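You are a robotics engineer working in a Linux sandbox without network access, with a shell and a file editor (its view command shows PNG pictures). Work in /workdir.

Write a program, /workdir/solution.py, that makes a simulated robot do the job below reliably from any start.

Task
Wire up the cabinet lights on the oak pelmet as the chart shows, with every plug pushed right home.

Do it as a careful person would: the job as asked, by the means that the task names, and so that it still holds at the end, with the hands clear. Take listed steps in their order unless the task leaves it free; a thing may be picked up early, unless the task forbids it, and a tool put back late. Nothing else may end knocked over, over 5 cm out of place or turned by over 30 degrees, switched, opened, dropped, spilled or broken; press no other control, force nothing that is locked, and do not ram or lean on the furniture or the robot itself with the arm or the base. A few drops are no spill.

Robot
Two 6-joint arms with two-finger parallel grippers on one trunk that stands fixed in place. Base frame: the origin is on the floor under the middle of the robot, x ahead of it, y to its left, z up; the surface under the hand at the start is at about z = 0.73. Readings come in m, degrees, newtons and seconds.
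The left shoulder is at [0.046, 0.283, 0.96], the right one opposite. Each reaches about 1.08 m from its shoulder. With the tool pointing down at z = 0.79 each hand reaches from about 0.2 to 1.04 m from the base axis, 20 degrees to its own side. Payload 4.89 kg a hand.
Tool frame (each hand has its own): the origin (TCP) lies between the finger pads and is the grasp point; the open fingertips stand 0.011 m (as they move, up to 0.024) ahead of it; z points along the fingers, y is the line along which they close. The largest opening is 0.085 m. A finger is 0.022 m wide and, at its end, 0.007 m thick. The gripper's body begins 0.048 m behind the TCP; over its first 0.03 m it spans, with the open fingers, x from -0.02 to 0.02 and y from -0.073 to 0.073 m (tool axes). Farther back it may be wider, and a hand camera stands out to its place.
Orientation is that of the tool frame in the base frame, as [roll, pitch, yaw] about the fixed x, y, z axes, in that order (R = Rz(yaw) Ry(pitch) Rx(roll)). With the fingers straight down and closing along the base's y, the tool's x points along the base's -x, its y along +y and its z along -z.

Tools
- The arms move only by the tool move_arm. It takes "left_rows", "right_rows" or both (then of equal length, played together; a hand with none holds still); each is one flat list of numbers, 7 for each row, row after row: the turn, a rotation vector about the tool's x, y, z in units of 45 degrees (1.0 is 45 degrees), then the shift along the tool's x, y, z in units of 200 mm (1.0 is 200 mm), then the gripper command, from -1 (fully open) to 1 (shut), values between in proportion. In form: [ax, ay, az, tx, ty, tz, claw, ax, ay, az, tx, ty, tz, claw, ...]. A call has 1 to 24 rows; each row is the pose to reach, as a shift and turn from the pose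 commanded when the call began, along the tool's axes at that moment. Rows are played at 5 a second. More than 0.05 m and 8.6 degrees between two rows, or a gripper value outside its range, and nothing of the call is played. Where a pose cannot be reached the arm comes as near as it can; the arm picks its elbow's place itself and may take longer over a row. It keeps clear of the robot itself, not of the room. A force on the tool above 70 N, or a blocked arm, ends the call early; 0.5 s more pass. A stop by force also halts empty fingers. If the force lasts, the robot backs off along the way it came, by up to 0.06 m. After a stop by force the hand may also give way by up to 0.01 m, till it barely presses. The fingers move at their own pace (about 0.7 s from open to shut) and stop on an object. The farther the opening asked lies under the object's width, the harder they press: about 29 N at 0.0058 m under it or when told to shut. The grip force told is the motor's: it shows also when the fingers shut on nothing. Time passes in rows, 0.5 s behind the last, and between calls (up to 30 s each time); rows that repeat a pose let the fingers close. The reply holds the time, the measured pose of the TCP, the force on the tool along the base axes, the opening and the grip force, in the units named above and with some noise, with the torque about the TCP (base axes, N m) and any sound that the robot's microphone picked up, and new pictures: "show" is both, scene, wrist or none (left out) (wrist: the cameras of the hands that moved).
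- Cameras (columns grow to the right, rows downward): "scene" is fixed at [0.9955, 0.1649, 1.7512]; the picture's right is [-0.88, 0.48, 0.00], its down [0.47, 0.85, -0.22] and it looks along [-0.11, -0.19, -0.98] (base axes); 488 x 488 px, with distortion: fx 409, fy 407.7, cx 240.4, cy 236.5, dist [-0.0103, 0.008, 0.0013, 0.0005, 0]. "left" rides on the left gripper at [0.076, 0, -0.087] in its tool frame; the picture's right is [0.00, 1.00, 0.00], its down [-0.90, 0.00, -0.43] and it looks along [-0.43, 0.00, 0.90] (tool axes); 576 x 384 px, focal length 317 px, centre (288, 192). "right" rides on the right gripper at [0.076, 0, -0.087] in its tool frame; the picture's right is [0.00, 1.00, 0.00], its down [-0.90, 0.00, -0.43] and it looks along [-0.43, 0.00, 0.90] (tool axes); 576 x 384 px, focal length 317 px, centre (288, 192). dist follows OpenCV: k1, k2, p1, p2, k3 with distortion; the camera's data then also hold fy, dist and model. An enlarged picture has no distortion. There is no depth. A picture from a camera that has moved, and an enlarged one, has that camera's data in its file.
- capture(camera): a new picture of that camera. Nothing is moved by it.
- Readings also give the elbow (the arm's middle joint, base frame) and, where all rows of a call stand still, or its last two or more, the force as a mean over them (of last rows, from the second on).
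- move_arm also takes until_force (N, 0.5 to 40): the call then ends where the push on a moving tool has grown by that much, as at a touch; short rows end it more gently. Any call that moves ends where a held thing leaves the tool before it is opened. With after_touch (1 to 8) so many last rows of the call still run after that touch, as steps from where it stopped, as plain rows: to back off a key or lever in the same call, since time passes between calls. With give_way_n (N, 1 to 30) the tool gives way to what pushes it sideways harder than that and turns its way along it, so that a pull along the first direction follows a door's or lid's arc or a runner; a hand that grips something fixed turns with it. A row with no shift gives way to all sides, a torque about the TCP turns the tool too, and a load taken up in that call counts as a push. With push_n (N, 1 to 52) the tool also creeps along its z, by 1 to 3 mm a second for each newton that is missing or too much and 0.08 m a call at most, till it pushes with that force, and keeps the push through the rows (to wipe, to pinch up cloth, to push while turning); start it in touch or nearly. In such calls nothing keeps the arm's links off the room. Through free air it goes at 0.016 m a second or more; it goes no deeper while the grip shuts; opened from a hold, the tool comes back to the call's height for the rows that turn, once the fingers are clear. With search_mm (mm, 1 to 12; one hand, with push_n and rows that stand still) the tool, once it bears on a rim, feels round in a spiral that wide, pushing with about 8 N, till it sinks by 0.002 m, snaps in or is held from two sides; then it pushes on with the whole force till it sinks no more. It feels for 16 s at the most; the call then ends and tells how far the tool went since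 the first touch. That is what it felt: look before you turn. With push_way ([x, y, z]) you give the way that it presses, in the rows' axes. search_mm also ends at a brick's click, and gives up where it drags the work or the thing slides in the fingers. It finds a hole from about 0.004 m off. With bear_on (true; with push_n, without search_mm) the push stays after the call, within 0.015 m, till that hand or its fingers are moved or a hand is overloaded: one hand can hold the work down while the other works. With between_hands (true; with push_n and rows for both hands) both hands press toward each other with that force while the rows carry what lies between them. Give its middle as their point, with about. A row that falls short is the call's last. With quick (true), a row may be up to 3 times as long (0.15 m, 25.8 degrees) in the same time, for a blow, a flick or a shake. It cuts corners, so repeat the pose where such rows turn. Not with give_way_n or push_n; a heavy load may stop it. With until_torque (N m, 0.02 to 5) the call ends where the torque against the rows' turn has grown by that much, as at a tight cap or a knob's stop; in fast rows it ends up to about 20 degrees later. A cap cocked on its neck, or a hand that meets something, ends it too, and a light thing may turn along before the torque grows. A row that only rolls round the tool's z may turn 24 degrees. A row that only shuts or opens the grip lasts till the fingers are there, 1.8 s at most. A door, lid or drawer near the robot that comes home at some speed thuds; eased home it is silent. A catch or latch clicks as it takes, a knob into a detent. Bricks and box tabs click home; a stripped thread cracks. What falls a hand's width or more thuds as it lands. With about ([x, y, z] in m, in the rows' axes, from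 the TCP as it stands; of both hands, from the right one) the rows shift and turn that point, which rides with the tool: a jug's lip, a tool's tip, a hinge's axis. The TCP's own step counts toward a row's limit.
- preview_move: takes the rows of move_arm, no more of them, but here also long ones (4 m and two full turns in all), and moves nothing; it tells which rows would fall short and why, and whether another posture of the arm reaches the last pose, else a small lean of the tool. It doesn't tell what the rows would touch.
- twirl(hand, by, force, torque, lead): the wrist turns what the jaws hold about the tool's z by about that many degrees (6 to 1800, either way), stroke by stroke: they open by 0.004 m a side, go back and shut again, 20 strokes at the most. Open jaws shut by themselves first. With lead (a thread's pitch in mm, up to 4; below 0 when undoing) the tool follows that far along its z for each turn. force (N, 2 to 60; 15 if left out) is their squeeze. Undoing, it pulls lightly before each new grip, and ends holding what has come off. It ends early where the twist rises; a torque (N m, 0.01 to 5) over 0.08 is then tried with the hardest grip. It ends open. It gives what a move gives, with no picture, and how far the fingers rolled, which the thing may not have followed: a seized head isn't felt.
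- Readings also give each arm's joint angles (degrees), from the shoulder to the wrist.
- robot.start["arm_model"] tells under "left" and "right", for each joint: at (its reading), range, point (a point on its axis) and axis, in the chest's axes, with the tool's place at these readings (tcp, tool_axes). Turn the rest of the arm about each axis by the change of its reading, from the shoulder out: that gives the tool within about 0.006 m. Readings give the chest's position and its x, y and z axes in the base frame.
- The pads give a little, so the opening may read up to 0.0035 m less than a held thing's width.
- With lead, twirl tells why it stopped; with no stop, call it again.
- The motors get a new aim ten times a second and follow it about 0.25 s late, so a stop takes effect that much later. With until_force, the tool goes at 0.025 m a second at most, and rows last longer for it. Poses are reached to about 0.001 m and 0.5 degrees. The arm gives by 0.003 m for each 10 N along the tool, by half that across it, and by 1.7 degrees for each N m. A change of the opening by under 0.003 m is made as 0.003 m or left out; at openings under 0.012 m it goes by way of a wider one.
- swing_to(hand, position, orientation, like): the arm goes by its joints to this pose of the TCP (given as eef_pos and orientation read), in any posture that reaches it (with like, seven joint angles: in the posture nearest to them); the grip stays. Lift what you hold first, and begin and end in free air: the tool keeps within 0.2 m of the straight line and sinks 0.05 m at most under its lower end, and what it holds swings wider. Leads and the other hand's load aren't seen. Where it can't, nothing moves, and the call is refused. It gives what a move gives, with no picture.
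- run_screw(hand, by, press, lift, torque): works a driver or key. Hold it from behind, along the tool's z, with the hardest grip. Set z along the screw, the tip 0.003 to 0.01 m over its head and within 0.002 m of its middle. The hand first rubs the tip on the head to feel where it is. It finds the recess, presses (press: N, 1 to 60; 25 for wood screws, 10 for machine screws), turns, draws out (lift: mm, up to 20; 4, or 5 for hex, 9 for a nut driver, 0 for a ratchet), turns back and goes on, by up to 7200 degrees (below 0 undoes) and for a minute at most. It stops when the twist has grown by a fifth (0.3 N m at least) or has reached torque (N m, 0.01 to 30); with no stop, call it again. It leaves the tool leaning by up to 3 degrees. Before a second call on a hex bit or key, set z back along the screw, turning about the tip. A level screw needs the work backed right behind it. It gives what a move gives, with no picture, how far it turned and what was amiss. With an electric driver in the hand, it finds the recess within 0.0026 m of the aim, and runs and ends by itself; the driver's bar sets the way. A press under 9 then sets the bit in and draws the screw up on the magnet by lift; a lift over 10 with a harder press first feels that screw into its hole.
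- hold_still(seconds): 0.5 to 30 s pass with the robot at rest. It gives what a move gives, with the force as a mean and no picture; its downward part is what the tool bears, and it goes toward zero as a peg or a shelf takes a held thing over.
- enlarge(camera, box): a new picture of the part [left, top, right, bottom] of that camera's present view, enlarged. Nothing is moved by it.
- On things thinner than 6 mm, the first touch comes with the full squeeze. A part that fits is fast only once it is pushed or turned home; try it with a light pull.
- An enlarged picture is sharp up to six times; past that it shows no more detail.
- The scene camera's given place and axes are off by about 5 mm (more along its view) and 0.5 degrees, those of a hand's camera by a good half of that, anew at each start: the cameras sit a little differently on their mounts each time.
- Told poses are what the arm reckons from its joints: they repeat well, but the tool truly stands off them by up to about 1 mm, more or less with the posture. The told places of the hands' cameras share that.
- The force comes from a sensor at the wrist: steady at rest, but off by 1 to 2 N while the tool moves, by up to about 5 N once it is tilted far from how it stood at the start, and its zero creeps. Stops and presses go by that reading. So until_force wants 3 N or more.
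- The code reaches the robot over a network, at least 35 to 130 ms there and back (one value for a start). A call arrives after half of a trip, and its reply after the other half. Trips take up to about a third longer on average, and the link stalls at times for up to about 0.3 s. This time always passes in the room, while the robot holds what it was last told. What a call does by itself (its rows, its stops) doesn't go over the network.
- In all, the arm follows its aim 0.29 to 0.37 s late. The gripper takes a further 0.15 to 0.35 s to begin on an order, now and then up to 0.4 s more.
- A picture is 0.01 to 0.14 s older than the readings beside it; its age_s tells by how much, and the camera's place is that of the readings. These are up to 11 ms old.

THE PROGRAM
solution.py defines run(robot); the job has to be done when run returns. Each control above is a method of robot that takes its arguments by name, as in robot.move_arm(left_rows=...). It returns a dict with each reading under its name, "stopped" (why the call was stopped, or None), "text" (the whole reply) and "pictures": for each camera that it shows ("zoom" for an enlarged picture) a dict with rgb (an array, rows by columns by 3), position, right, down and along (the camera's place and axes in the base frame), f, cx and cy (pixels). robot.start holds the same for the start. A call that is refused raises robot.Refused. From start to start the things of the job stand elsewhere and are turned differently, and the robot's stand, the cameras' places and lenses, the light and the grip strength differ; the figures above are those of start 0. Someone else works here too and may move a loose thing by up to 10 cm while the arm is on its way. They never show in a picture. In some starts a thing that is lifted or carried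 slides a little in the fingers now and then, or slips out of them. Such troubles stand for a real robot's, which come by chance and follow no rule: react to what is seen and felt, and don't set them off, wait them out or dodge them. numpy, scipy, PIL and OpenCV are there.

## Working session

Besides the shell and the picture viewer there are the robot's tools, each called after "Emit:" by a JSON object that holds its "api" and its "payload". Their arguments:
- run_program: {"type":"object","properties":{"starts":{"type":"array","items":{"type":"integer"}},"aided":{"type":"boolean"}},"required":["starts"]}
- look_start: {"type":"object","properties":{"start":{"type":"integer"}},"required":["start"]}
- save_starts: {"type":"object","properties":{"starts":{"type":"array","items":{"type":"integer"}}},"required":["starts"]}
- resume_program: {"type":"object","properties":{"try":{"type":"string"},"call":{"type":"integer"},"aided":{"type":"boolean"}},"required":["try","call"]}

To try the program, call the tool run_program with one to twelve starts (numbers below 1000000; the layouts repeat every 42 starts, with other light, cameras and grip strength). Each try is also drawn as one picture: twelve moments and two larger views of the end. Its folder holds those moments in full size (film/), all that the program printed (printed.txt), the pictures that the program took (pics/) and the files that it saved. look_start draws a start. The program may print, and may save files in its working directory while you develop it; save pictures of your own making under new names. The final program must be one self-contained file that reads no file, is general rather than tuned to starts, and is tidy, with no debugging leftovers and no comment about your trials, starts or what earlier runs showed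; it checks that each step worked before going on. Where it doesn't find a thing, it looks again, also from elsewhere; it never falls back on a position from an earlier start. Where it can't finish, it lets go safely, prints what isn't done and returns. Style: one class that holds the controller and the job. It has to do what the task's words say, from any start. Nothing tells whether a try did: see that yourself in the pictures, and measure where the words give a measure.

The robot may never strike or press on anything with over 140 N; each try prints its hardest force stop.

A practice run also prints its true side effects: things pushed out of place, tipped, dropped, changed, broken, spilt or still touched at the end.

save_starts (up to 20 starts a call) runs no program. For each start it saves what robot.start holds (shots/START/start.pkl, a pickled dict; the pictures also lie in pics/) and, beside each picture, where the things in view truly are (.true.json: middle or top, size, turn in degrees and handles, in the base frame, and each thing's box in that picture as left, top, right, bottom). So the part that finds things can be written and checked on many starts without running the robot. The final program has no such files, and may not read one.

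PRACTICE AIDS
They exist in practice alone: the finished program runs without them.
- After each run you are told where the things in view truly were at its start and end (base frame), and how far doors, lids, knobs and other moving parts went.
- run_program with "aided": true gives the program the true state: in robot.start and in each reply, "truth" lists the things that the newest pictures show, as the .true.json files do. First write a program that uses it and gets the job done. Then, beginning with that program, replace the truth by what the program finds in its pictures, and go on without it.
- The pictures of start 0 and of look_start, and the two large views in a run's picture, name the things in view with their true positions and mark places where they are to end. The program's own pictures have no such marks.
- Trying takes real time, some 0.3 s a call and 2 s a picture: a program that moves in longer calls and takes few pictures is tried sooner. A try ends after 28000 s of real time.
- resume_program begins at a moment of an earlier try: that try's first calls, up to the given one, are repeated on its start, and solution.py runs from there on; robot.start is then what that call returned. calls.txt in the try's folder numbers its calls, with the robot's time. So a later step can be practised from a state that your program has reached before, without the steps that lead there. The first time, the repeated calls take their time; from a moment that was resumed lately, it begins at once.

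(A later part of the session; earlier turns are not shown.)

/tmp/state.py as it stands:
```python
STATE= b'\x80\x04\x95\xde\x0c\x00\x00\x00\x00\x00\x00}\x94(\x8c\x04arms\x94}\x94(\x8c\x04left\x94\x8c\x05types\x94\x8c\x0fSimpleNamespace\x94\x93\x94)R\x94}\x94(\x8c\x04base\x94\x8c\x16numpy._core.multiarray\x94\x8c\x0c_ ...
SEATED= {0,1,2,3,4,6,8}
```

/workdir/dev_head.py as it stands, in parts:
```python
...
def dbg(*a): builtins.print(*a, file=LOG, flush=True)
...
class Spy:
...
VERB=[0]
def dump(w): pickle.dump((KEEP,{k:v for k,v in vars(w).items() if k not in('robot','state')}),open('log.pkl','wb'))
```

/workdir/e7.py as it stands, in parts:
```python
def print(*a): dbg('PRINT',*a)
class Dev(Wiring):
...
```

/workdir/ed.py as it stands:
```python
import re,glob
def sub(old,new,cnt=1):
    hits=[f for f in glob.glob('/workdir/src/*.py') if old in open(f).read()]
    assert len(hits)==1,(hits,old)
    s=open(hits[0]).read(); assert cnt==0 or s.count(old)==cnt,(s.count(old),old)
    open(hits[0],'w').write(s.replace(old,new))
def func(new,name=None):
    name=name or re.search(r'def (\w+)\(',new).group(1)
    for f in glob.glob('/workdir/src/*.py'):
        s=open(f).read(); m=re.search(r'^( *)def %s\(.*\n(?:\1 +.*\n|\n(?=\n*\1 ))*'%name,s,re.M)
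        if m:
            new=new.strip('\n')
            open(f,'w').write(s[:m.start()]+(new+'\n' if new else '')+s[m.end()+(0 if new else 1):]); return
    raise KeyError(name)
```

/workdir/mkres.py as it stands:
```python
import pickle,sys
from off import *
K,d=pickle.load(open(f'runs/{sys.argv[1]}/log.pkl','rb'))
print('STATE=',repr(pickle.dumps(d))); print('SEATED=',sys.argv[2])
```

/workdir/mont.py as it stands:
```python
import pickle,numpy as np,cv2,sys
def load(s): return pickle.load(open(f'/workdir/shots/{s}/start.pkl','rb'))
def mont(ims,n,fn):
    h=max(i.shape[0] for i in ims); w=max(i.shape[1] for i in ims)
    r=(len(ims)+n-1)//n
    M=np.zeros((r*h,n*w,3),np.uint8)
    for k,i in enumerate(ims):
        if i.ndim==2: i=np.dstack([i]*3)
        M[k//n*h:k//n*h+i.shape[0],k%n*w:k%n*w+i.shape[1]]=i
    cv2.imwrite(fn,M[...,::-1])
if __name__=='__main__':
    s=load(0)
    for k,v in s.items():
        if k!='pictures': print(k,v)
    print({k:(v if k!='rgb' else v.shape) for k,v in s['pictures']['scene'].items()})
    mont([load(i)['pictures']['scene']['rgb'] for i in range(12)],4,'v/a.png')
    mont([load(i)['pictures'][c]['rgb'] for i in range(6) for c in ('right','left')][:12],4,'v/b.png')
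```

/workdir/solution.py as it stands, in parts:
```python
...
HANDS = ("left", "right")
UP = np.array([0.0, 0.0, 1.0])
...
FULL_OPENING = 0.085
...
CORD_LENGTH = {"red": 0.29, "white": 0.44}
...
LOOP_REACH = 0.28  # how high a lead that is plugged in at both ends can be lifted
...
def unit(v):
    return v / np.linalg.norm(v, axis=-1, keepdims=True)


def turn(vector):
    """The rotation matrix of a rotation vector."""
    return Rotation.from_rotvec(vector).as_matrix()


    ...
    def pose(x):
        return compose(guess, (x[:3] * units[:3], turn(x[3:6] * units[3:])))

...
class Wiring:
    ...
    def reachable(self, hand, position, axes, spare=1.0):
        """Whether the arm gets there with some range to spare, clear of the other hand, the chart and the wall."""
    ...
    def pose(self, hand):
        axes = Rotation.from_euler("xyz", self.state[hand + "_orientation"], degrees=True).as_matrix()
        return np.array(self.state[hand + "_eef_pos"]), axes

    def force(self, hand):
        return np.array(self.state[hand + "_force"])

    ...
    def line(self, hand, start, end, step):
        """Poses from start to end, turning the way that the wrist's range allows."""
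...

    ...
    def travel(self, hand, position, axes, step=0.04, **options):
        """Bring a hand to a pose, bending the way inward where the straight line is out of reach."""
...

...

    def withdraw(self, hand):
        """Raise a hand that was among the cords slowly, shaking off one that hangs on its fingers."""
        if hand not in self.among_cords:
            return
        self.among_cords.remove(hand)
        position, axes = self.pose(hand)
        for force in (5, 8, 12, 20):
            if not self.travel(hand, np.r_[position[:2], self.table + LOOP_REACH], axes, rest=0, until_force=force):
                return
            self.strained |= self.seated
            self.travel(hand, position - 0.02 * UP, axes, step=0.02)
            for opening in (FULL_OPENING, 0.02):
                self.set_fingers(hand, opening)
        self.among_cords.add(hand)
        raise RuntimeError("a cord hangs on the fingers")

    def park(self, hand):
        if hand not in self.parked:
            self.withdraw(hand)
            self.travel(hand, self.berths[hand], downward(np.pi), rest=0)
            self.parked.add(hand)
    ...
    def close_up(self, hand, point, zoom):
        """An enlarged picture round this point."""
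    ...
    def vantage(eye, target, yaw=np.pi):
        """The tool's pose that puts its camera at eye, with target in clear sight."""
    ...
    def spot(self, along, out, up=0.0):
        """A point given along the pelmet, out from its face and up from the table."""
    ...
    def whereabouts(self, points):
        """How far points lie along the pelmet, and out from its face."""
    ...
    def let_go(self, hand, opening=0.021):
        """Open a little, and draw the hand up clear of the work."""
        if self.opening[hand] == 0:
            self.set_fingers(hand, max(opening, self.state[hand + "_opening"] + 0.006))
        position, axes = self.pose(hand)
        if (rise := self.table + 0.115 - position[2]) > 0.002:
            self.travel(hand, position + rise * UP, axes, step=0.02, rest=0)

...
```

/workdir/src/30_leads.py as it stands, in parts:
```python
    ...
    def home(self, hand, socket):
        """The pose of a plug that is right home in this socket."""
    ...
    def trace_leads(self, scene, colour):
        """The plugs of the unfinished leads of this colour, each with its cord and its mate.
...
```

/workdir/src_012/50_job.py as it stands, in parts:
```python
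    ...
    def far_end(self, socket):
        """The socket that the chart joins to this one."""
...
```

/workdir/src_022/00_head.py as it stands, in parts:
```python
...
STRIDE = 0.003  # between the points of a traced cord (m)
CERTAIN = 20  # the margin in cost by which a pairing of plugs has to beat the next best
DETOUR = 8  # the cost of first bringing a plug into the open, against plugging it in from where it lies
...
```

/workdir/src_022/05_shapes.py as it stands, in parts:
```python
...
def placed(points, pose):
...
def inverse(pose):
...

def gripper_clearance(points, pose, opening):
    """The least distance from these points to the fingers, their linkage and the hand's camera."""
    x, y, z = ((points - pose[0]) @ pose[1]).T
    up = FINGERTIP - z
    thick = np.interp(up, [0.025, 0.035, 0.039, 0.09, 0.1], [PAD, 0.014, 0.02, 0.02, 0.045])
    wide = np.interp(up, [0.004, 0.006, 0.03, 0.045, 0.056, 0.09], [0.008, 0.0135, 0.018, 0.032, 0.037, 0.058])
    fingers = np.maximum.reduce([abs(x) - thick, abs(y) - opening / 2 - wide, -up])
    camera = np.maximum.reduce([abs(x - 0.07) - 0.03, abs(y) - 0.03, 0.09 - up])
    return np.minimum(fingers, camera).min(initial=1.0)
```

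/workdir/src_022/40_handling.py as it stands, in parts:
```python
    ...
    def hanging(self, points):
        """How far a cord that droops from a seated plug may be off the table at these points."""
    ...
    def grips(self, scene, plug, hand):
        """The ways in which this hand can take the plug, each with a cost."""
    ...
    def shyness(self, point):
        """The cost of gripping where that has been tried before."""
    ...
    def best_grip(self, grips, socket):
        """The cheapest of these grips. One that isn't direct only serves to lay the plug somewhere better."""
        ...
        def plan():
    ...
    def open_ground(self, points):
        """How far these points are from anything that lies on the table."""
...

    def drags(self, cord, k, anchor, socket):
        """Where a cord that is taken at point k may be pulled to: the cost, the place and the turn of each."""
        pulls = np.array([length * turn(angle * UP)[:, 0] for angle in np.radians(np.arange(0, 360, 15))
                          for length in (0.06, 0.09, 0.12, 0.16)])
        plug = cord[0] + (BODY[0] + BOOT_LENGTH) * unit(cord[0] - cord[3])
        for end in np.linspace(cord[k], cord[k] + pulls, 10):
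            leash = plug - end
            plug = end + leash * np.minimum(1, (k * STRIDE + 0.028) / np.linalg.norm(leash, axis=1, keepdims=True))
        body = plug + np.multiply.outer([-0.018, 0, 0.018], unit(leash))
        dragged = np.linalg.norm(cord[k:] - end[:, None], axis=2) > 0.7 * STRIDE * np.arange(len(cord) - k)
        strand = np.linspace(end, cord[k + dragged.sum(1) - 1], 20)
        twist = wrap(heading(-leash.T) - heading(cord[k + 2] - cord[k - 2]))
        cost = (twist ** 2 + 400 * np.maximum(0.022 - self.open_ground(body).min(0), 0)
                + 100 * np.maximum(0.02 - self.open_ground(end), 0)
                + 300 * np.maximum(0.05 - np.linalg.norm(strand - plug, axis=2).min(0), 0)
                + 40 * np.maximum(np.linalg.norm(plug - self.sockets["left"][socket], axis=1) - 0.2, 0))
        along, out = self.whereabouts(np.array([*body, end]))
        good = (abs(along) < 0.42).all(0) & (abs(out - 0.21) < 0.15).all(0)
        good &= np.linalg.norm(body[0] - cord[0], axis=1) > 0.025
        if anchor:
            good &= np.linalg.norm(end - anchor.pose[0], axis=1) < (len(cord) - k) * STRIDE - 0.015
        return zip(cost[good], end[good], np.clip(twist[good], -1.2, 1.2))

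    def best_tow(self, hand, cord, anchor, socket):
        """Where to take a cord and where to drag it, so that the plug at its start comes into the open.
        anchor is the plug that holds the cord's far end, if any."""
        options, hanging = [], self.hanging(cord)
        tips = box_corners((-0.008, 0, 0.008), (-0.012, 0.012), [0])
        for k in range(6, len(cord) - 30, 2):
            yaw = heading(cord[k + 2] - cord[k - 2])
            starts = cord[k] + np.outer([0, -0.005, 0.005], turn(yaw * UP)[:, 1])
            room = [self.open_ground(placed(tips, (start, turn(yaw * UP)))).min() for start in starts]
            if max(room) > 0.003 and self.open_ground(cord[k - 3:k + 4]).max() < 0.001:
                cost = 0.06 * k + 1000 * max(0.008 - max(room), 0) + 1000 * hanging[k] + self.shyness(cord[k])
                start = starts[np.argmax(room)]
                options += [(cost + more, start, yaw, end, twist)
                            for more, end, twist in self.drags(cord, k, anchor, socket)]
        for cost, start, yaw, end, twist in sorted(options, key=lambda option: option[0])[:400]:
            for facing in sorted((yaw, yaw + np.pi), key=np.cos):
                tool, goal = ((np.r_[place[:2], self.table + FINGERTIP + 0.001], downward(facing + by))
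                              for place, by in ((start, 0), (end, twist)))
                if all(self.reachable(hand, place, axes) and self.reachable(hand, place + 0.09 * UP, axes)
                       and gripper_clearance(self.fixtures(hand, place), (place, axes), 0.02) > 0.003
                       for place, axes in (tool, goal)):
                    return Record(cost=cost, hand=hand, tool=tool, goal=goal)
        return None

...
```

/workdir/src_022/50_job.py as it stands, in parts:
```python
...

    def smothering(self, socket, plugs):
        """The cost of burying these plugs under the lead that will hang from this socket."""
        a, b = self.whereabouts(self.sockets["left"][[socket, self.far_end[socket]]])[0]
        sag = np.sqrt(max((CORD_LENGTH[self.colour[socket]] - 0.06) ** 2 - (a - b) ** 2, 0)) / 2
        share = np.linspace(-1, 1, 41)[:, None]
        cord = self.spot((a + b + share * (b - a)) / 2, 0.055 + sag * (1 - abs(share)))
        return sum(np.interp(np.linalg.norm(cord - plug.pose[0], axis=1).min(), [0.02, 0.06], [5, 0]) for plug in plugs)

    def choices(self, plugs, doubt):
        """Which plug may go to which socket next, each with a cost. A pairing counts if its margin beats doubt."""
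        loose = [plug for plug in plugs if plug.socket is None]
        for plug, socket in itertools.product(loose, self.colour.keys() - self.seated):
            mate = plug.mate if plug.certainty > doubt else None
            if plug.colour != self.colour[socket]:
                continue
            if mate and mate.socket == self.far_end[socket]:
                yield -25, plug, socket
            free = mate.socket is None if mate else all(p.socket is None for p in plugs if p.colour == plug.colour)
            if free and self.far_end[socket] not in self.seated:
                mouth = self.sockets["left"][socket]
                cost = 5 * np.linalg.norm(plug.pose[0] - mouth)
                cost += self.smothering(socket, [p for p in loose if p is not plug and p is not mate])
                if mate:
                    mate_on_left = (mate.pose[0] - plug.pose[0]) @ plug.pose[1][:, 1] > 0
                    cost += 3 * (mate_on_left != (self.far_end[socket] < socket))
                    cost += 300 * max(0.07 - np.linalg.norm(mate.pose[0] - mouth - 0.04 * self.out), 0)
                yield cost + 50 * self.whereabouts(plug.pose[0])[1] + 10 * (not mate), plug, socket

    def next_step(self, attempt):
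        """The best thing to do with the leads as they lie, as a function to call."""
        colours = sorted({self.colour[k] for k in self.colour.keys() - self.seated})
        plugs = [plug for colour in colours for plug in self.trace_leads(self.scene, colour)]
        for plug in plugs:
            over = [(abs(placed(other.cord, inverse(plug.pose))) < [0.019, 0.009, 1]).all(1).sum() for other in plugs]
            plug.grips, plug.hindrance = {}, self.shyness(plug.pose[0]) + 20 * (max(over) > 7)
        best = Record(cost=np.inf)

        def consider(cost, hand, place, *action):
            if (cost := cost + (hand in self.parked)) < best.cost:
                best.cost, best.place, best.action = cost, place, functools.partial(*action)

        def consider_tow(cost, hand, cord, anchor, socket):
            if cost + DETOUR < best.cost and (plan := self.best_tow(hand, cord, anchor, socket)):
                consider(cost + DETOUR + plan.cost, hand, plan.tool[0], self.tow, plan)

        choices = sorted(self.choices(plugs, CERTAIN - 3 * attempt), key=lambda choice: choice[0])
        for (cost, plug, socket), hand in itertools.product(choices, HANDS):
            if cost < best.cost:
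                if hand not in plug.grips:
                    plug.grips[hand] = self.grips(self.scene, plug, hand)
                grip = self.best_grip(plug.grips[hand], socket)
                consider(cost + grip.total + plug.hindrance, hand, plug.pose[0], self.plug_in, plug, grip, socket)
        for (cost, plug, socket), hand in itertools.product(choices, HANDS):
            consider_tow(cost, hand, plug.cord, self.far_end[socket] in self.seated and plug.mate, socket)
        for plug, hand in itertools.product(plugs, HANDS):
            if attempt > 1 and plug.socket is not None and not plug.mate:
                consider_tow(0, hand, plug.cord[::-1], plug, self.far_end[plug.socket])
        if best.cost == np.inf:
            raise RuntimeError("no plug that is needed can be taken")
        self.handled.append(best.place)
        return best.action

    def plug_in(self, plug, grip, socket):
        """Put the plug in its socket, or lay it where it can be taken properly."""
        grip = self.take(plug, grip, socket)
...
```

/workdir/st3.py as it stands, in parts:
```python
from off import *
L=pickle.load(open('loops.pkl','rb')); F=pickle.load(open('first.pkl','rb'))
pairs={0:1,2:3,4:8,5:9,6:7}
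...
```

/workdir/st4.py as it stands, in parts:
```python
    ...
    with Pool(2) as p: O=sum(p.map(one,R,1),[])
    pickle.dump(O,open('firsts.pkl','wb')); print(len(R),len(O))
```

```bash
cd /workdir && sed -n '/^survey 8/,$p' runs/022_start212/out.txt | cut -c1-210 | head -20; sed -n '330,346p' runs/022_start212/calls.txt | cut -c1-120; cat > e8.py <<'EOF'
def save(n,v): cv2.imwrite(n,v.rgb[...,::-1])
def run(robot):
    w=Dev(Spy(robot)); w.__dict__.update(pickle.loads(STATE)); w.seated=set(SEATED); w.latched=set(SEATED); w.strained=set(); w.handled=[]; w.tries=[0]*10
    w.pairs={c:[] for c in CORD_LENGTH}; VERB[0]=1
    h='left'; o='right'; w.parked={o}
    try:
        w.opening[h]=.021
        t,ax=w.pose(h)
        w.travel(o,*w.vantage(t+[0.05,-.28,.12],t,np.pi*1.4),rest=2)
        n=[0]
        def snap(): save('my_%d.png'%n[0],w.close_up(o,w.pose(h)[0],2)); n[0]+=1
        def up():
            p,a=w.pose(h); r=w.travel(h,np.r_[p[:2],w.table+LOOP_REACH],a,rest=0,until_force=5); dbg('UP',r); snap(); return r
        snap()
        if up():
            pull=unit(w.force(h)*[1,1,0]-1.5*w.out)
            w.opening[h]=FULL_OPENING
            for back,tw in ((.05,0),(.0,1.3),(.0,-1.3)):
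                a=turn(tw*UP)@ax
                if not w.reachable(h,t+back*pull,a): dbg('unreach',tw); continue
                w.travel(h,t+back*pull,a,step=.02); snap()
                if not up(): break
    except Exception: dbg('CRASH',traceback.format_exc())
    w.scene=None; dump(w)
EOF
python mkres.py 022_start212 "{0,1,2,3,4,6,8}" > /tmp/state.py; cat src/*.py dev_head.py e7.py /tmp/state.py e8.py > solution.py
```

```text
survey 8 left call 329 t 570.3 [0, 1, 2, 3, 4, 6, 8]
  seen white (-10,165,-65)>1:220 (4,204,-70)>0:220 (79,200,164)>3:220 S(53,13,0)>2:220
TOW left [ 94. 153.] [184. 153.] 1.6
   # 330 576.7 left {}  [0.718, 0.0756, 0.845] [-179.9, 0.2, 158.9] [-0.6, 0.2, -0.4] 0.0173 {}
   # 331 578.2 left {}  [0.7181, 0.0753, 0.7852] [-179.9, 0.2, 159.0] [-0.5, 0.5, -0.1] 0.0173 {}
   # 332 581.5 left {'until_force': 4}  [0.7174, 0.0748, 0.7553] [179.6, -0.3, 159.0] [-0.8, -0.4, -0.2] 0.0173 {}
   # 333 583.2 left {}  [0.7174, 0.0748, 0.7553] [179.6, -0.3, 159.0] [-0.8, 0.0, -0.1] 0.0029 {}
   # 334 585.9 left {'until_force': 6}  [0.7174, 0.0747, 0.8044] [179.6, -0.4, 159.0] [-0.4, 0.5, -1.2] 0.0029 {}
   # 335 590.2 left {'until_force': 6}  [0.7178, 0.1642, 0.7998] [179.9, 0.3, 106.8] [-0.8, -1.1, -0.4] 0.0029 {}
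   # 336 593.3 left {'until_force': 4}  [0.7178, 0.1641, 0.7594] [179.9, 0.3, 106.3] [-0.1, -0.1, 0.2] 0.0029 {}
   # 337 594.8 left {}  [0.7179, 0.1641, 0.7594] [179.9, 0.3, 106.3] [-0.5, -0.4, 0.3] 0.0208 {}
   # 338 596.5 left {}  [0.7169, 0.164, 0.8443] [179.9, 0.3, 106.3] [-1.7, -0.1, -2.2] 0.0208 {}
   # 339 598.0 left {'until_force': 5} stopped in row 1 (left hand): the force on the tool changed by as much as w [0.7165, 0.1635, 0.856] [179.8, 0.4, 106.4] [-1.4, 0.0, -1.5] 0.0208 {'stopped in row 1 (left h
   # 343 606.3 left {'until_force': 8} stopped in row 2 (left hand): the force on the tool changed by as much as w [0.7167, 0.1645, 0.8625] [179.9, 0.3, 106.4] [-3.1, -0.3, -4.4] 0.0205 {'stopped in row 2 (left
   # 347 614.3 left {'until_force': 12} stopped in row 2 (left hand): the force on the tool changed by as much as w [0.7149, 0.1643, 0.866] [179.8, 0.4, 106.4] [-4.4, 0.4, -5.0] 0.0198 {'stopped in row 2 (left 
   # 351 622.9 left {'until_force': 20} stopped in row 2 (left hand): the force on the tool changed by as much as w [0.7118, 0.1639, 0.8703] [-179.9, 0.2, 106.4] [-6.1, 0.1, -7.7] 0.0205 {'stopped in row 2 (lef
PRINT Trying again: a cord hangs on the fingers.
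   # 356 630.9 left {'until_force': 5} stopped in row 1 (left hand): the force on the tool changed by as much as w [0.7182, 0.1644, 0.8613] [-179.9, 0.1, 106.4] [-3.1, -0.2, -3.5] 0.0198 {'stopped in row 1 (lef
   # 360 639.1 left {'until_force': 8} stopped in row 2 (left hand): the force on the tool changed by as much as w [0.7184, 0.1638, 0.8631] [-179.9, 0.2, 106.4] [-4.2, -0.2, -4.6] 0.0205 {'stopped in row 2 (lef
   # 364 647.1 left {'until_force': 12} stopped in row 2 (left hand): the force on the tool changed by as much as w [0.717, 0.1641, 0.865] [-179.9, 0.2, 106.4] [-5.7, 0.3, -5.2] 0.0198 {'stopped in row 2 (left 
330 576.7 s move_arm
331 578.2 s move_arm
332 581.5 s move_arm
333 583.2 s move_arm
334 585.9 s move_arm
335 590.2 s move_arm
336 593.3 s move_arm
337 594.8 s move_arm
338 596.5 s move_arm
339 598.0 s move_arm
340 599.4 s move_arm
341 601.4 s move_arm
342 603.5 s move_arm
343 606.3 s move_arm
344 607.6 s move_arm
345 609.5 s move_arm
346 611.4 s move_arm
```

Emit:
{"api": "resume_program", "payload": {"try": "022_start212", "call": 338}}

```text
start 212: the program ran to its end; ended at 625 s after 16 calls; force stops 0; side effects: none; picture: runs/024_start212/film.png
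truly, at the start (base frame, m): red supply lead middle [0.753, -0.395, 0.733]; red supply plug middle [0.741, -0.3, 0.736], turned 117.0 degrees; red supply plug middle [0.702, -0.314, 0.736], turned 97.0 degrees; red supply lead middle [0.699, -0.162, 0.733]; red supply plug middle [0.676, -0.07, 0.736], turned 124.0 degrees; red supply plug middle [0.639, -0.089, 0.736], turned 104.0 degrees; white lamp lead middle [0.79, -0.145, 0.732]; white lamp plug middle [0.768, -0.013, 0.736], turned 117.0 degrees; white lamp plug middle [0.728, -0.026, 0.736], turned 107.0 degrees; white lamp lead middle [0.692, 0.211, 0.732]; white lamp plug middle [0.79, 0.119, 0.736], turned 134.0 degrees; white lamp plug middle [0.757, 0.094, 0.736], turned 129.0 degrees; white lamp lead middle [0.609, 0.15, 0.732]; white lamp plug middle [0.64, 0.024, 0.736], turned 98.0 degrees; white lamp plug middle [0.599, 0.014, 0.736], turned 115.0 degrees; wiring chart middle [0.33, -0.012, 0.863], turned 89.0 degrees
truly, at the end (base frame, m): red supply lead middle [0.669, -0.232, 0.746]; red supply plug middle [0.578, -0.198, 0.76], turned -88.0 degrees; red supply plug middle [0.578, -0.26, 0.76], turned 9.0 degrees; red supply lead middle [0.67, -0.126, 0.746]; red supply plug middle [0.578, -0.098, 0.76], turned 59.0 degrees; red supply plug middle [0.578, -0.152, 0.76], turned -43.0 degrees; white lamp lead middle [0.793, -0.144, 0.732]; white lamp plug middle [0.768, -0.013, 0.736], turned 147.0 degrees; white lamp plug middle [0.728, -0.026, 0.736], turned 168.0 degrees; white lamp lead middle [0.641, 0.127, 0.748]; white lamp plug middle [0.772, 0.088, 0.736], turned 142.0 degrees; white lamp lead middle [0.689, 0.077, 0.76]; white lamp plug middle [0.576, -0.054, 0.76], turned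 91.0 degrees; white lamp plug middle [0.576, 0.182, 0.76], turned -96.0 degrees
```

```bash
cd /workdir && cut -c1-200 runs/024_start212/out.txt | sed 's/the force on the tool changed by as much as w//'; cat > mm.py <<'EOF'
from off import *
F=sorted(glob.glob(f'runs/{sys.argv[1]}/my_*.png'))
mont([cv2.resize(cv2.imread(f)[...,::-1],(420,280),interpolation=cv2.INTER_AREA) for f in F],4,'v/a.png')
EOF
python mm.py 024_start212
```

```text
   # 1 600.2 right {}  [0.7681, -0.0005, 0.9684] [146.9, 46.2, -114.8] [-0.7, -1.4, 2.5] 0.0851 {}
   # 3 601.9 left {'until_force': 5} stopped in row 1 (left hand):  [0.7167, 0.1637, 0.8554] [179.8, 0.4, 106.3] [-1.9, 0.1, -1.4] 0.0208 {'stopped in row 
UP stopped in row 1 (left hand): as asked; the commanded pose now lies on the row's line, as far along as the tool got
   # 5 604.1 left {}  [0.6679, 0.1657, 0.8444] [-179.8, 0.1, 106.4] [-0.3, 0.0, -0.2] 0.0851 {}
   # 7 606.8 left {'until_force': 5} stopped in row 2 (left hand):  [0.6679, 0.1655, 0.8788] [179.7, 0.2, 106.3] [-0.9, 0.0, -3.0] 0.0848 {'stopped in row 
UP stopped in row 2 (left hand): as asked; the commanded pose now lies on the row's line, as far along as the tool got
   # 9 609.8 left {}  [0.7163, 0.1641, 0.8448] [179.8, 0.2, -178.9] [-0.7, 0.0, -0.6] 0.0851 {}
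   # 11 612.4 left {'until_force': 5} stopped in row 2 (left hand):  [0.7158, 0.1641, 0.8795] [179.7, 0.2, -179.1] [-2.4, 0.4, -1.3] 0.0848 {'stopped in ro
UP stopped in row 2 (left hand): as asked; the commanded pose now lies on the row's line, as far along as the tool got
   # 13 617.5 left {}  [0.7176, 0.1642, 0.8438] [179.6, 0.6, 31.9] [-0.8, 0.1, -0.1] 0.0851 {}
   # 15 625.0 left {'until_force': 5}  [0.7176, 0.1638, 1.0101] [179.6, 0.6, 32.0] [-0.5, -0.1, -1.0] 0.0851 {}
UP None
```

View /workdir/v/a.png

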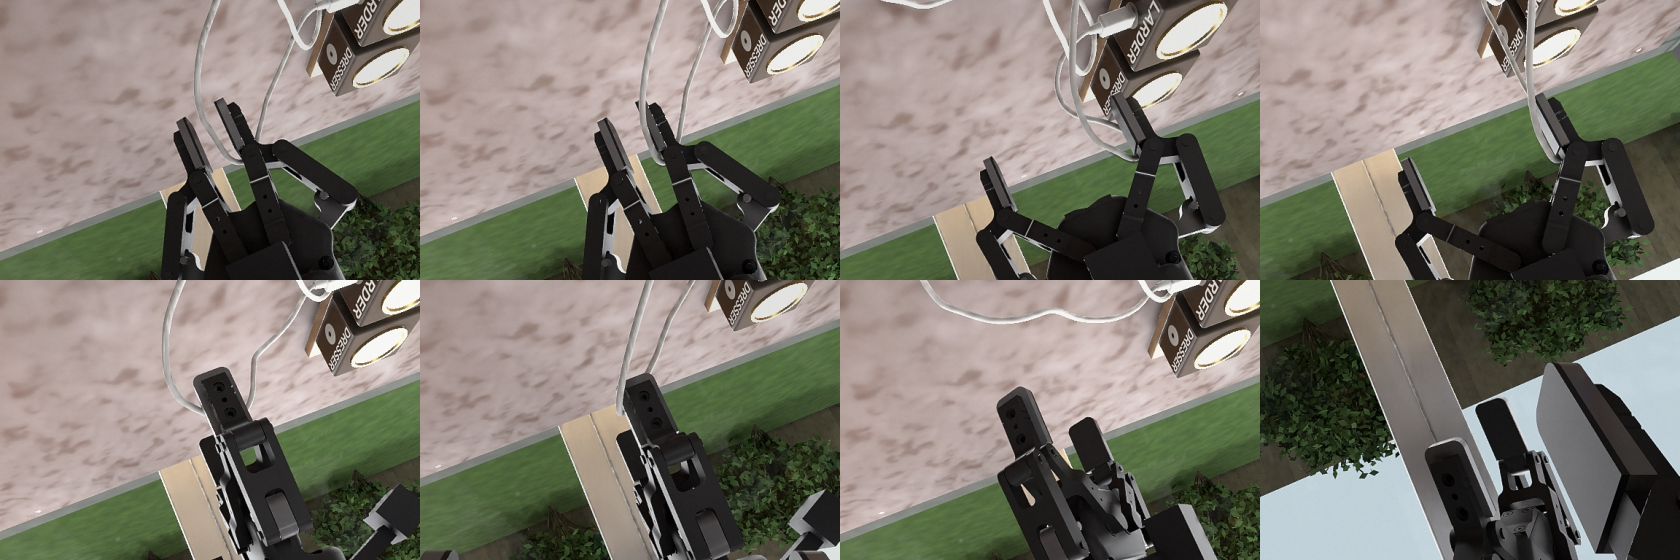

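```bash
cd /workdir && cat > p.py <<'EOF'
from ed import *
func('''
    def withdraw(self, hand):
        """Raise a hand that was among the cords slowly. A cord that hangs on a finger is turned off it."""
        if hand not in self.among_cords:
            return
        position, axes = self.pose(hand)
        along, out = self.whereabouts(position)
        slack = self.spot(along, out - np.clip(out - 0.08, 0, 0.06), 0.11)
        for force, twist in ((5, -1.4), (6, 1.4), (8, -2.2), (12, 2.2), (20, 0)):
            place, attitude = self.pose(hand)
            if not self.travel(hand, np.r_[place[:2], self.table + LOOP_REACH], attitude, rest=0, until_force=force):
                self.among_cords.remove(hand)
                return
            self.strained |= self.seated
            self.travel(hand, slack, attitude, rest=0, until_force=12)
            self.opening[hand] = FULL_OPENING
            turned = [turn(angle * UP) @ axes for angle in np.linspace(twist, 0, 5)]
            self.travel(hand, slack, next((a for a in turned if self.reachable(hand, slack, a)), axes), until_force=12)
        raise RuntimeError("a cord hangs on the fingers")
''')
sub('self.travel(hand, position + rise * UP, axes, step=0.02, rest=0)','self.travel(hand, position + rise * UP, axes, step=0.02, rest=0, until_force=10)')
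EOF
python p.py; cat > e8.py <<'EOF'
def run(robot):
    w=Dev(Spy(robot)); w.__dict__.update(pickle.loads(STATE)); w.seated=set(SEATED); w.latched=set(SEATED); w.strained=set(); w.handled=[]; w.tries=[0]*10
    w.pairs={c:[] for c in CORD_LENGTH}; VERB[0]=1
    h=min(HANDS,key=lambda h:w.pose(h)[0][2]); w.parked={HANDS[h=='left']}; w.among_cords={h}; w.opening[h]=w.state[h+'_opening']
    try: w.withdraw(h); dbg('FREE')
    except Exception: dbg('CRASH',traceback.format_exc())
    w.scene=None; dump(w)
EOF
python mkres.py 017_start174 "{5,6,7,9}" > /tmp/state.py; cat src/*.py dev_head.py e7.py /tmp/state.py e8.py > solution.py
```

```text
(no output)
```

Emit:
{"api": "resume_program", "payload": {"try": "017_start174", "call": 232}}

```text
start 174: the program ran to its end; ended at 364 s after 4 calls; force stops 0; side effects: none; picture: runs/025_start174/film.png
truly, at the start (base frame, m): red supply lead middle [0.923, -0.248, 0.733]; red supply plug middle [0.905, -0.155, 0.736], turned 122.0 degrees; red supply plug middle [0.867, -0.172, 0.736], turned 101.0 degrees; red supply lead middle [0.77, -0.147, 0.733]; red supply plug middle [0.787, -0.053, 0.736], turned 99.0 degrees; red supply plug middle [0.745, -0.055, 0.736], turned 79.0 degrees; white lamp lead middle [0.78, -0.09, 0.733]; white lamp plug middle [0.809, 0.039, 0.736], turned 54.0 degrees; white lamp plug middle [0.767, 0.046, 0.736], turned 92.0 degrees; white lamp lead middle [0.813, 0.323, 0.732]; white lamp plug middle [0.81, 0.189, 0.736], turned 86.0 degrees; white lamp plug middle [0.769, 0.196, 0.736], turned 81.0 degrees; white lamp lead middle [0.642, 0.076, 0.732]; white lamp plug middle [0.693, -0.036, 0.736], turned 111.0 degrees; white lamp plug middle [0.659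, -0.06, 0.736], turned 178.0 degrees; wiring chart middle [0.4, -0.023, 0.863], turned 92.0 degrees
truly, at the end (base frame, m): red supply lead middle [0.923, -0.248, 0.733]; red supply plug middle [0.905, -0.155, 0.736], turned 122.0 degrees; red supply plug middle [0.867, -0.172, 0.736], turned 101.0 degrees; red supply lead middle [0.774, -0.148, 0.733]; red supply plug middle [0.784, -0.052, 0.736], turned -162.0 degrees; red supply plug middle [0.738, -0.06, 0.736], turned 55.0 degrees; white lamp lead middle [0.736, 0.008, 0.748]; white lamp plug middle [0.626, 0.103, 0.76], turned 77.0 degrees; white lamp plug middle [0.626, 0.033, 0.76], turned -171.0 degrees; white lamp lead middle [0.738, 0.128, 0.747]; white lamp plug middle [0.626, -0.01, 0.76], turned -34.0 degrees; white lamp plug middle [0.626, 0.261, 0.76], turned -155.0 degrees; white lamp lead middle [0.642, 0.076, 0.732]; white lamp plug middle [0.693, -0.036, 0.736], turned 68.0 degrees; white lamp plug middle [0.659, -0.06, 0.736], turned 178.0 degrees; wiring chart middle [0.4, -0.023, 0.863], turned 92.0 degrees
```

```bash
cd /workdir && cut -c1-200 runs/025_start174/out.txt | sed 's/the force on the tool changed by as much as w//'; cat /tmp/bash_jobs.1000/75d6ca6a1593/std*
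```

```text
   # 1 351.1 right {'until_force': 5} stopped in row 2 (right hand): the force on the tool changed by as much as  [0.7389, -0.0704, 0.8699] [180.0, -0.6, 102.5] [-2.6, 2.5, -1.8] 0.0211 {'stopped in r
   # 2 353.9 right {'until_force': 12}  [0.696, -0.0732, 0.8405] [179.6, 0.0, 102.5] [-0.2, 0.0, 0.1] 0.0211 {}
   # 3 356.6 right {'until_force': 12}  [0.6955, -0.0717, 0.8394] [-179.8, -0.5, 42.2] [-0.2, 0.4, 0.0] 0.0853 {}
   # 4 364.1 right {'until_force': 6}  [0.6951, -0.0711, 1.0104] [-179.8, -0.5, 42.3] [-0.6, 0.0, -0.2] 0.0853 {}
FREE

real	15m35.958s
user	29m15.283s
sys	0m58.846s
59 262
```

```bash
cd /workdir && cat src/*.py > solution.py; cat > st5.py <<'EOF'
from off import *
E=pickle.load(open('firsts.pkl','rb')); L=pickle.load(open('loops.pkl','rb'))
far={0:1,1:0,2:3,3:2,4:8,8:4,5:9,9:5,6:7,7:6}
for c in ('red','white'):
    X=[e for e in E if e['c']==c]; d=np.array([np.linalg.norm(e['m2'][:2]-e['m'][:2]) for e in X])
    print(c,len(X),'mate moved',np.percentile(d*1e3,[25,50,75,90]).round(),'g>5',sum(e['g']>5 for e in X),'bad',sum(e['g']>12 or e['over']>7 for e in X))
ims=[]
for e in E:
    if e['g']>12 or e['over']>7:
        im=np.full((190,380,3),255,np.uint8); x0=e['row'][e['k']]
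        px=lambda p:np.round((np.asarray(p)[...,:2]-[x0,0])*600+[190,0]).astype(np.int32)
        for key,col,ps in(('cord',(160,160,160),('p','m')),('cord2',(255,0,0) if e['c']=='red' else (0,0,255),('p2','m2'))):
            cv2.polylines(im,[px(e[key])],False,col,1)
            for p in ps:
                p=e[p]; u=np.array([np.cos(p[2]),np.sin(p[2])]); cv2.line(im,tuple(px(p[:2]-.018*u)),tuple(px(p[:2]+.012*u)),col,5)
        cv2.circle(im,tuple(px([e['row'][far[e['k']]],0.005])),4,(0,160,0),-1)
        cv2.putText(im,'%s:%d k%d g%.0f o%d'%(e['r'][-3:],e['i'],e['k'],e['g'],e['over']),(3,184),0,.45,(0,0,0),1); cv2.rectangle(im,(0,0),(379,189),(0,0,0)); ims.append(im)
mont(ims,4,'v/a.png')
for a in (0,2,4,5,6):
    D=[]
    for e in E:
        if min(e['k'],far[e['k']])!=a: continue
        l=[o for o in L if o[0]==e['r'] and o[2]==a and o[4]<90]
        if not l: continue
        mid=np.array([(e['row'][a]+e['row'][far[a]])/2,.04]); ap=l[0][5][len(l[0][5])//2]-mid; b=e['cord'][len(e['cord'])//2]-mid
        D.append((np.arctan2(*b),np.arctan2(*ap),np.linalg.norm(b)))
    D=np.array(D); k=np.polyfit(D[:,0],D[:,1],1); print(a,len(D),k,'sd',D[:,1].std().round(2),'res',(np.polyval(k,D[:,0])-D[:,1]).std().round(2))
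    if a==6: print(D[np.argsort(D[:,0])].round(1).T)
EOF
python st5.py
```

```text
red 105 mate moved [ 3. 11. 28. 69.] g>5 16 bad 3
white 157 mate moved [ 1.  1.  6. 23.] g>5 50 bad 15
0 44 [-0.0207 -0.1691] sd 0.29 res 0.29
2 48 [ 0.0061 -0.0392] sd 0.26 res 0.26
4 40 [0.1479 0.1536] sd 0.47 res 0.44
5 26 [ 0.0659 -0.0311] sd 0.08 res 0.06
6 44 [0.2807 0.1094] sd 0.46 res 0.32
[[-1.6 -1.2 -1.2 -1.2 -1.2 -1.1 -1.1 -1.1 -1.1 -1.1 -1.  -1.  -1.  -0.9 -0.9 -0.8 -0.7 -0.7  0.7  0.8  0.9  0.9  0.9  0.9  1.   1.   1.1  1.1  1.2  1.2  1.3  1.3  1.3  1.3  1.3  1.3  1.4  1.5  1.5
   1.5  1.6  1.6  1.6  1.6]
 [-1.   0.1 -0.5 -1.  -0.  -0.7  0.2 -0.3  0.1  0.1 -0.1 -0.1 -0.1  0.4  0.  -0.1  0.1 -0.1 -0.2  0.1  0.2 -0.1  0.5  0.7  0.4  0.5  0.6  0.9  0.5  0.8  0.1  1.   0.1  0.9  0.1  0.3  0.1  0.6  0.8
   0.7  0.5  0.4  0.5  0.5]
 [ 0.2  0.2  0.2  0.2  0.3  0.3  0.2  0.2  0.4  0.2  0.3  0.3  0.3  0.2  0.2  0.4  0.3  0.3  0.4  0.4  0.2  0.3  0.2  0.2  0.3  0.2  0.2  0.3  0.1  0.2  0.3  0.2  0.3  0.2  0.5  0.3  0.2  0.2  0.2
   0.2  0.2  0.2  0.2  0.2]]
```

View /workdir/v/a.png

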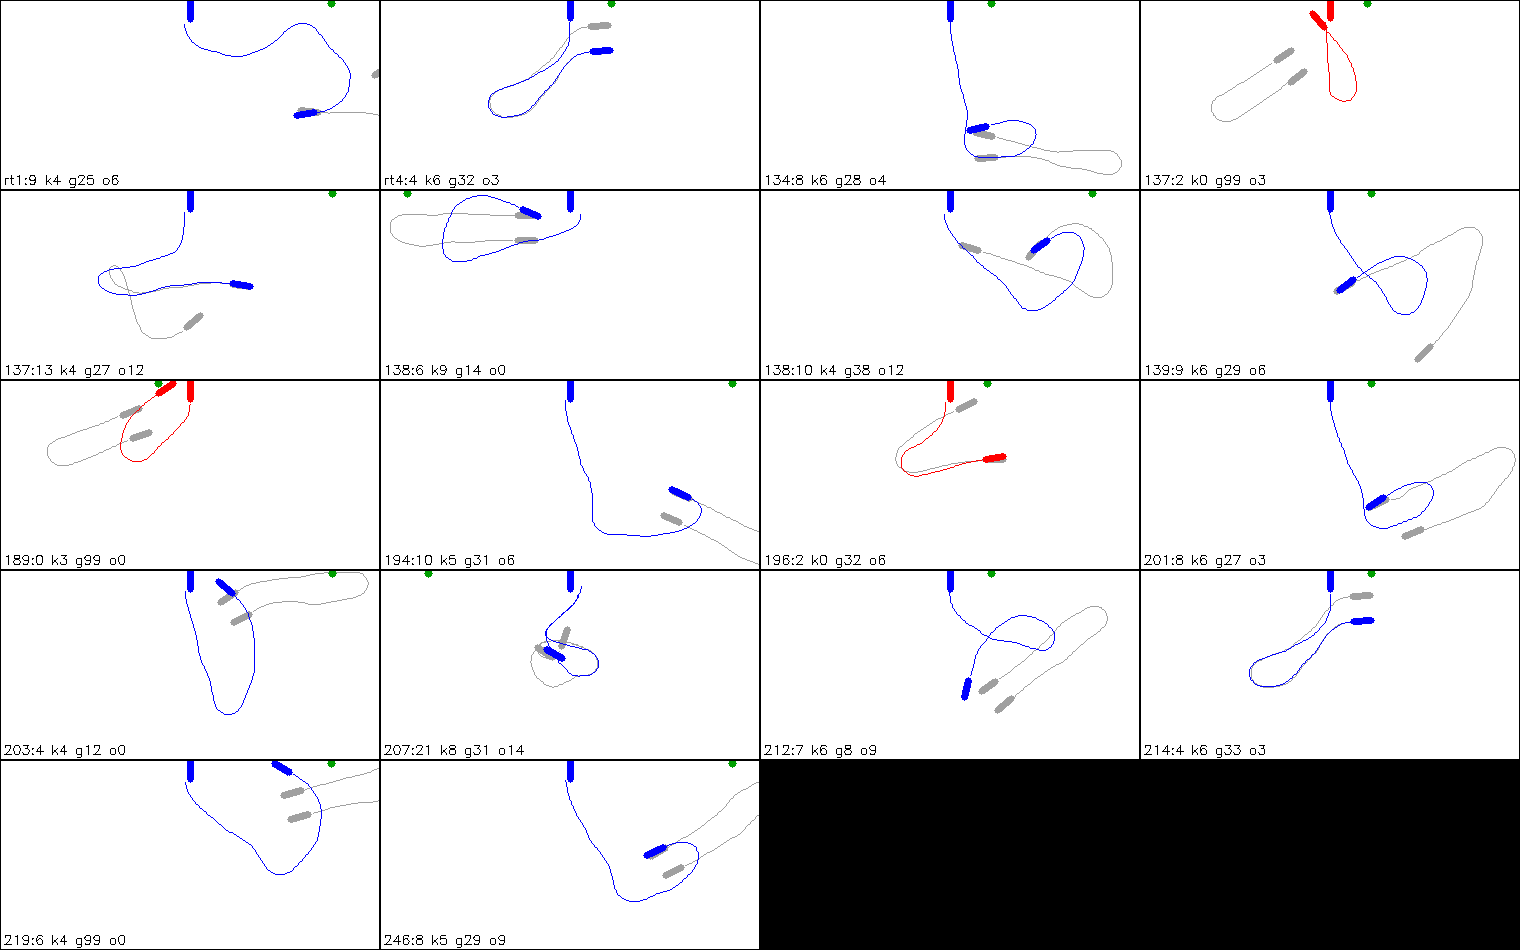

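```bash
cd /workdir && cat > st6.py <<'EOF'
from off import *
E=pickle.load(open('firsts.pkl','rb'))
far={0:1,1:0,2:3,3:2,4:8,8:4,5:9,9:5,6:7,7:6}
from collections import defaultdict
G=defaultdict(list)
for e in E:
    s=np.array([e['row'][e['k']],.03]); u=np.array([np.cos(e['m2'][2]),np.sin(e['m2'][2])])
    own=np.linalg.norm(e['cord2'][:-25,None]-(e['m2'][:2]+np.outer([-.015,0,.02],u)),axis=2).min()
    G[e['c'],'outer' if e['p'][1]>e['m'][1] else 'inner'].append((e['g']>12 or e['over']>7,e['g']>5,own<.02,e['m2'][1]<.04))
for k,v in G.items(): print(k,len(v),np.sum(v,0),'(bad, g>5, own cord near, by the face)')
EOF
python st6.py
```

```text
('red', 'inner') 74 [2 7 1 1] (bad, g>5, own cord near, by the face)
('red', 'outer') 31 [ 1  9  0 20] (bad, g>5, own cord near, by the face)
('white', 'inner') 107 [ 5 13  1  0] (bad, g>5, own cord near, by the face)
('white', 'outer') 50 [10 37  5 16] (bad, g>5, own cord near, by the face)
```

```bash
cd /workdir && cat > p.py <<'EOF'
from ed import *
sub('''def gripper_clearance(''','''def crowding(cords, plug):
    """How much each of these cords is in the way of taking the plug, from 0 to 1."""
    spine = placed(np.outer([-0.012, 0, 0.012], [1, 0, 0]), plug.pose)
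    gaps = np.linalg.norm((cords[..., None, :] - spine)[..., :2], axis=-1)
    return np.interp(gaps.min((-1, -2)), [0.01, 0.03, 0.08], [1, 0.12, 0])


def gripper_clearance(''')
func('''
    def likely_loops(self, socket, cord):
        """Ways in which this cord may come to hang from the socket. A long loop flops toward where it lay."""
        ends, _ = self.whereabouts(self.sockets["left"][[socket, self.far_end[socket]]])
        half = CORD_LENGTH[self.colour[socket]] / 2 - 0.03
        sag = np.sqrt(max(half ** 2 - ends.var(), 0))
        flop = (sag / 0.19) ** 3 * np.sign(self.whereabouts(cord.mean(0))[0] - ends.mean())
        leans = flop * np.c_[[-0.1, 0, 0.1, 0.3, 0.5, 0.7, 1]]
        return np.hstack([np.linspace(self.spot(end, 0.045), bights, 20, axis=1) for end in ends for bights in [
            self.spot(ends.mean() + 0.015 * np.sign(end - ends.mean()) + half * np.sin(leans), 0.05 + sag * np.cos(leans))]])

    def precedence(self, loose):
        """For each loose plug and each socket of an empty pair: how much more the leads get in each other's way
        if that plug's lead goes there next, than they do in the best order."""
        leads = [frozenset(k for k, other in enumerate(loose) if other is plug or other is plug.mate) for plug in loose]
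        pairs = {frozenset(pair) for pair in self.far_end.items() if self.seated.isdisjoint(pair)}

        @functools.cache
        def trouble(lead, pair, later):
            loops = self.likely_loops(min(pair), loose[min(lead)].cord)
            return (sum(crowding(loops, loose[k]).mean() for k in later)
                    + 0.6 * sum(crowding(loose[min(later)].cord, loose[k]) for k in lead))

        def openings(leads, pairs):
            return {(lead, pair): sum(trouble(lead, pair, later) for later in leads - {lead})
                    + min(openings(leads - {lead}, pairs - {pair}).values(), default=0)
                    for lead in leads for pair in pairs if loose[min(lead)].colour == self.colour[min(pair)]}

        costs = openings(set(leads), pairs)
        return {(k, socket): cost - min(costs.values())
                for (lead, pair), cost in costs.items() for k in lead for socket in pair}
''','smothering')
func('''
    def choices(self, plugs, doubt):
        """Which plug may go to which socket next, each with a cost. A pairing counts if its margin beats doubt."""
        loose = []
        for plug in [plug for plug in plugs if plug.socket is None]:
            mate = plug.mate if plug.certainty > doubt else None
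            if mate and mate.socket is not None:
                yield -30, plug, self.far_end[mate.socket]
            elif mate or all(other.socket is None for other in plugs if other.colour == plug.colour):
                loose.append(plug)
        for (k, socket), trouble in self.precedence(loose).items():
            plug, mate, mouth = loose[k], loose[k].mate, self.sockets["left"][socket]
            cost = 25 * trouble + 5 * np.linalg.norm(plug.pose[0] - mouth) + 30 * self.whereabouts(plug.pose[0])[1]
            cost -= min([10] + [grip.cost for hand in HANDS for grip in plug.grips[hand]])  # it gets no easier later
            if mate and plug.certainty > doubt:
                apart = mate.pose[0] - plug.pose[0]
                cost += 3 * ((apart @ plug.pose[1][:, 1] > 0) != (self.far_end[socket] < socket))
                cost += 4 * (apart @ self.out < 0)
                cost += 300 * max(0.07 - np.linalg.norm(mate.pose[0] - mouth - 0.04 * self.out), 0)
            else:
                cost += 12
            yield cost, plug, socket
''')
func('''
    def next_step(self, attempt):
        """The best thing to do with the leads as they lie, as a function to call."""
        colours = sorted({self.colour[k] for k in self.colour.keys() - self.seated})
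        plugs = [plug for colour in colours for plug in self.trace_leads(self.scene, colour)]
        for plug in [plug for plug in plugs if plug.socket is None]:
            over = [(abs(placed(cord, inverse(plug.pose))) < [0.019, 0.009, 1]).all(1).sum()
                    for cord in [other.cord for other in plugs] + self.scene.loops]
            plug.hindrance = self.shyness(plug.pose[0]) + 20 * (max(over) > 7)
            plug.grips = {hand: self.grips(self.scene, plug, hand) for hand in HANDS}
        best = Record(cost=np.inf)

        def consider(cost, hand, place, *action):
            if (cost := cost + (hand in self.parked)) < best.cost:
                best.cost, best.place, best.action = cost, place, functools.partial(*action)

        def consider_tow(cost, hand, plug, socket):
            others = [other.cord for other in plugs if other is not plug and other is not plug.mate]
            if cost + DETOUR < best.cost and (plan := self.best_tow(hand, plug, socket, others + self.scene.loops)):
                consider(cost + DETOUR + plan.cost, hand, plan.tool[0], self.tow, plan)

        choices = sorted(self.choices(plugs, CERTAIN - 3 * attempt), key=lambda choice: choice[0])
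        for (cost, plug, socket), hand in itertools.product(choices, HANDS):
            if cost < best.cost:
                grip = self.best_grip(plug.grips[hand], socket)
                consider(cost + grip.total + plug.hindrance, hand, plug.pose[0], self.plug_in, plug, grip, socket)
        if attempt > 1:  # a plug that is hidden is drawn out by the cord from its seated mate
            choices += [(0, plug, self.far_end[plug.socket]) for plug in plugs
                        if plug.socket is not None and not plug.mate]
        for (cost, plug, socket), hand in itertools.product(choices, HANDS):
            consider_tow(cost, hand, plug, socket)
        if best.cost == np.inf:
            raise RuntimeError("no plug that is needed can be taken")
        self.handled.append(best.place)
        return best.action
''')
sub('''    def best_tow(self, hand, cord, anchor, socket):
        """Where to take a cord and where to drag it, so that the plug at its start comes into the open.
        anchor is the plug that holds the cord's far end, if any."""
        options, hanging''','''    def best_tow(self, hand, plug, socket, others):
        """Where to take a plug's cord, clear of these others, and where to drag it, so that its loose end comes
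        into the open."""
        cord = plug.cord if plug.socket is None else plug.cord[::-1]
        options, hanging''')
sub('''            if max(room) > 0.003 and self.open_ground(cord[k - 3:k + 4]).max() < 0.001:
                cost = 0.06 * k + 1000 * max(0.008 - max(room), 0) + 1000 * hanging[k] + self.shyness(cord[k])
                start = starts[np.argmax(room)]
                options += [(cost + more, start, yaw, end, twist)
                            for more, end, twist in self.drags(cord, k, anchor, socket)]
''','''            apart = np.linalg.norm(np.vstack([cord[k + 20:], *others]) - cord[k], axis=1).min()
            if max(room) > 0.003 and self.open_ground(cord[k - 3:k + 4]).max() < 0.001:
                cost = 0.06 * k + 1000 * (max(0.008 - max(room), 0) + max(0.02 - apart, 0) + hanging[k])
                options += [(cost + more + self.shyness(cord[k]), starts[np.argmax(room)], yaw, end, twist)
                            for more, end, twist in self.drags(cord, k, socket)]
''')
sub('def drags(self, cord, k, anchor, socket):','def drags(self, cord, k, socket):')
sub('''        if anchor:
            good &= np.linalg.norm(end - anchor.pose[0], axis=1) < (len(cord) - k) * STRIDE - 0.015
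''','''        if self.far_end[socket] in self.seated:
            anchor, _ = self.home("left", self.far_end[socket])
            good &= np.linalg.norm(end - anchor, axis=1) < (len(cord) - k) * STRIDE - 0.015
''')
sub('''options += [(cost + more + self.shyness(cord[k]), starts''','''cost += self.shyness(cord[k])
                options += [(cost + more, starts''')
sub('''        return np.hstack([np.linspace(self.spot(end, 0.045), bights, 20, axis=1) for end in ends for bights in [
            self.spot(ends.mean() + 0.015 * np.sign(end - ends.mean()) + half * np.sin(leans), 0.05 + sag * np.cos(leans))]])
''','''        bights = self.spot(ends.mean() + half * np.sin(leans), 0.05 + sag * np.cos(leans))
        return np.hstack([np.linspace(self.spot(end, 0.045), bights + aside * self.along, 20, axis=1)
                          for end, aside in zip(sorted(ends), (-0.015, 0.015))])
''')
sub('''        def consider_tow(cost, hand, plug, socket):
            others = [other.cord for other in plugs if other is not plug and other is not plug.mate]
            if cost + DETOUR < best.cost and (plan := self.best_tow(hand, plug, socket, others + self.scene.loops)):
                consider(cost + DETOUR + plan.cost, hand, plan.tool[0], self.tow, plan)

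''','')
sub('''            consider_tow(cost, hand, plug, socket)
''','''            others = [other.cord for other in plugs if other is not plug and other is not plug.mate]
            if cost + DETOUR < best.cost and (plan := self.best_tow(hand, plug, socket, others + self.scene.loops)):
                consider(cost + DETOUR + plan.cost, hand, plan.tool[0], self.tow, plan)
''')
EOF
python p.py && time python pl.py 022_start207 0 4 6 8 022_start214 0 4 5 10 022_start212 4 5 7 8 017_start174 0 014_start138 0 014_start139 0 020_start200 8
```

```text
022_start207 0 take 2.2 True 9.9s
022_start207 4 take 2.2 True 6.9s
022_start207 6 take 2.0 True 9.0s
022_start207 8 take 19.0 False 6.7s
022_start214 0 take 2.0 True 8.2s
022_start214 4 take 14.3 True 6.4s
022_start214 5 tow 9.9 7.1s
022_start214 10 tow 6.7 5.5s
022_start212 4 take 2.3 True 5.4s
022_start212 5 tow 1.9 4.3s
022_start212 7 take 4.8 True 4.1s
022_start212 8 tow 9.9 3.8s
017_start174 0 take 1.5 True 7.6s
014_start138 0 take 1.8 True 8.3s
014_start139 0 take 4.7 True 7.5s
020_start200 8 tow 3.4 4.8s
real	1m5.912s
user	2m2.326s
sys	0m3.576s
```

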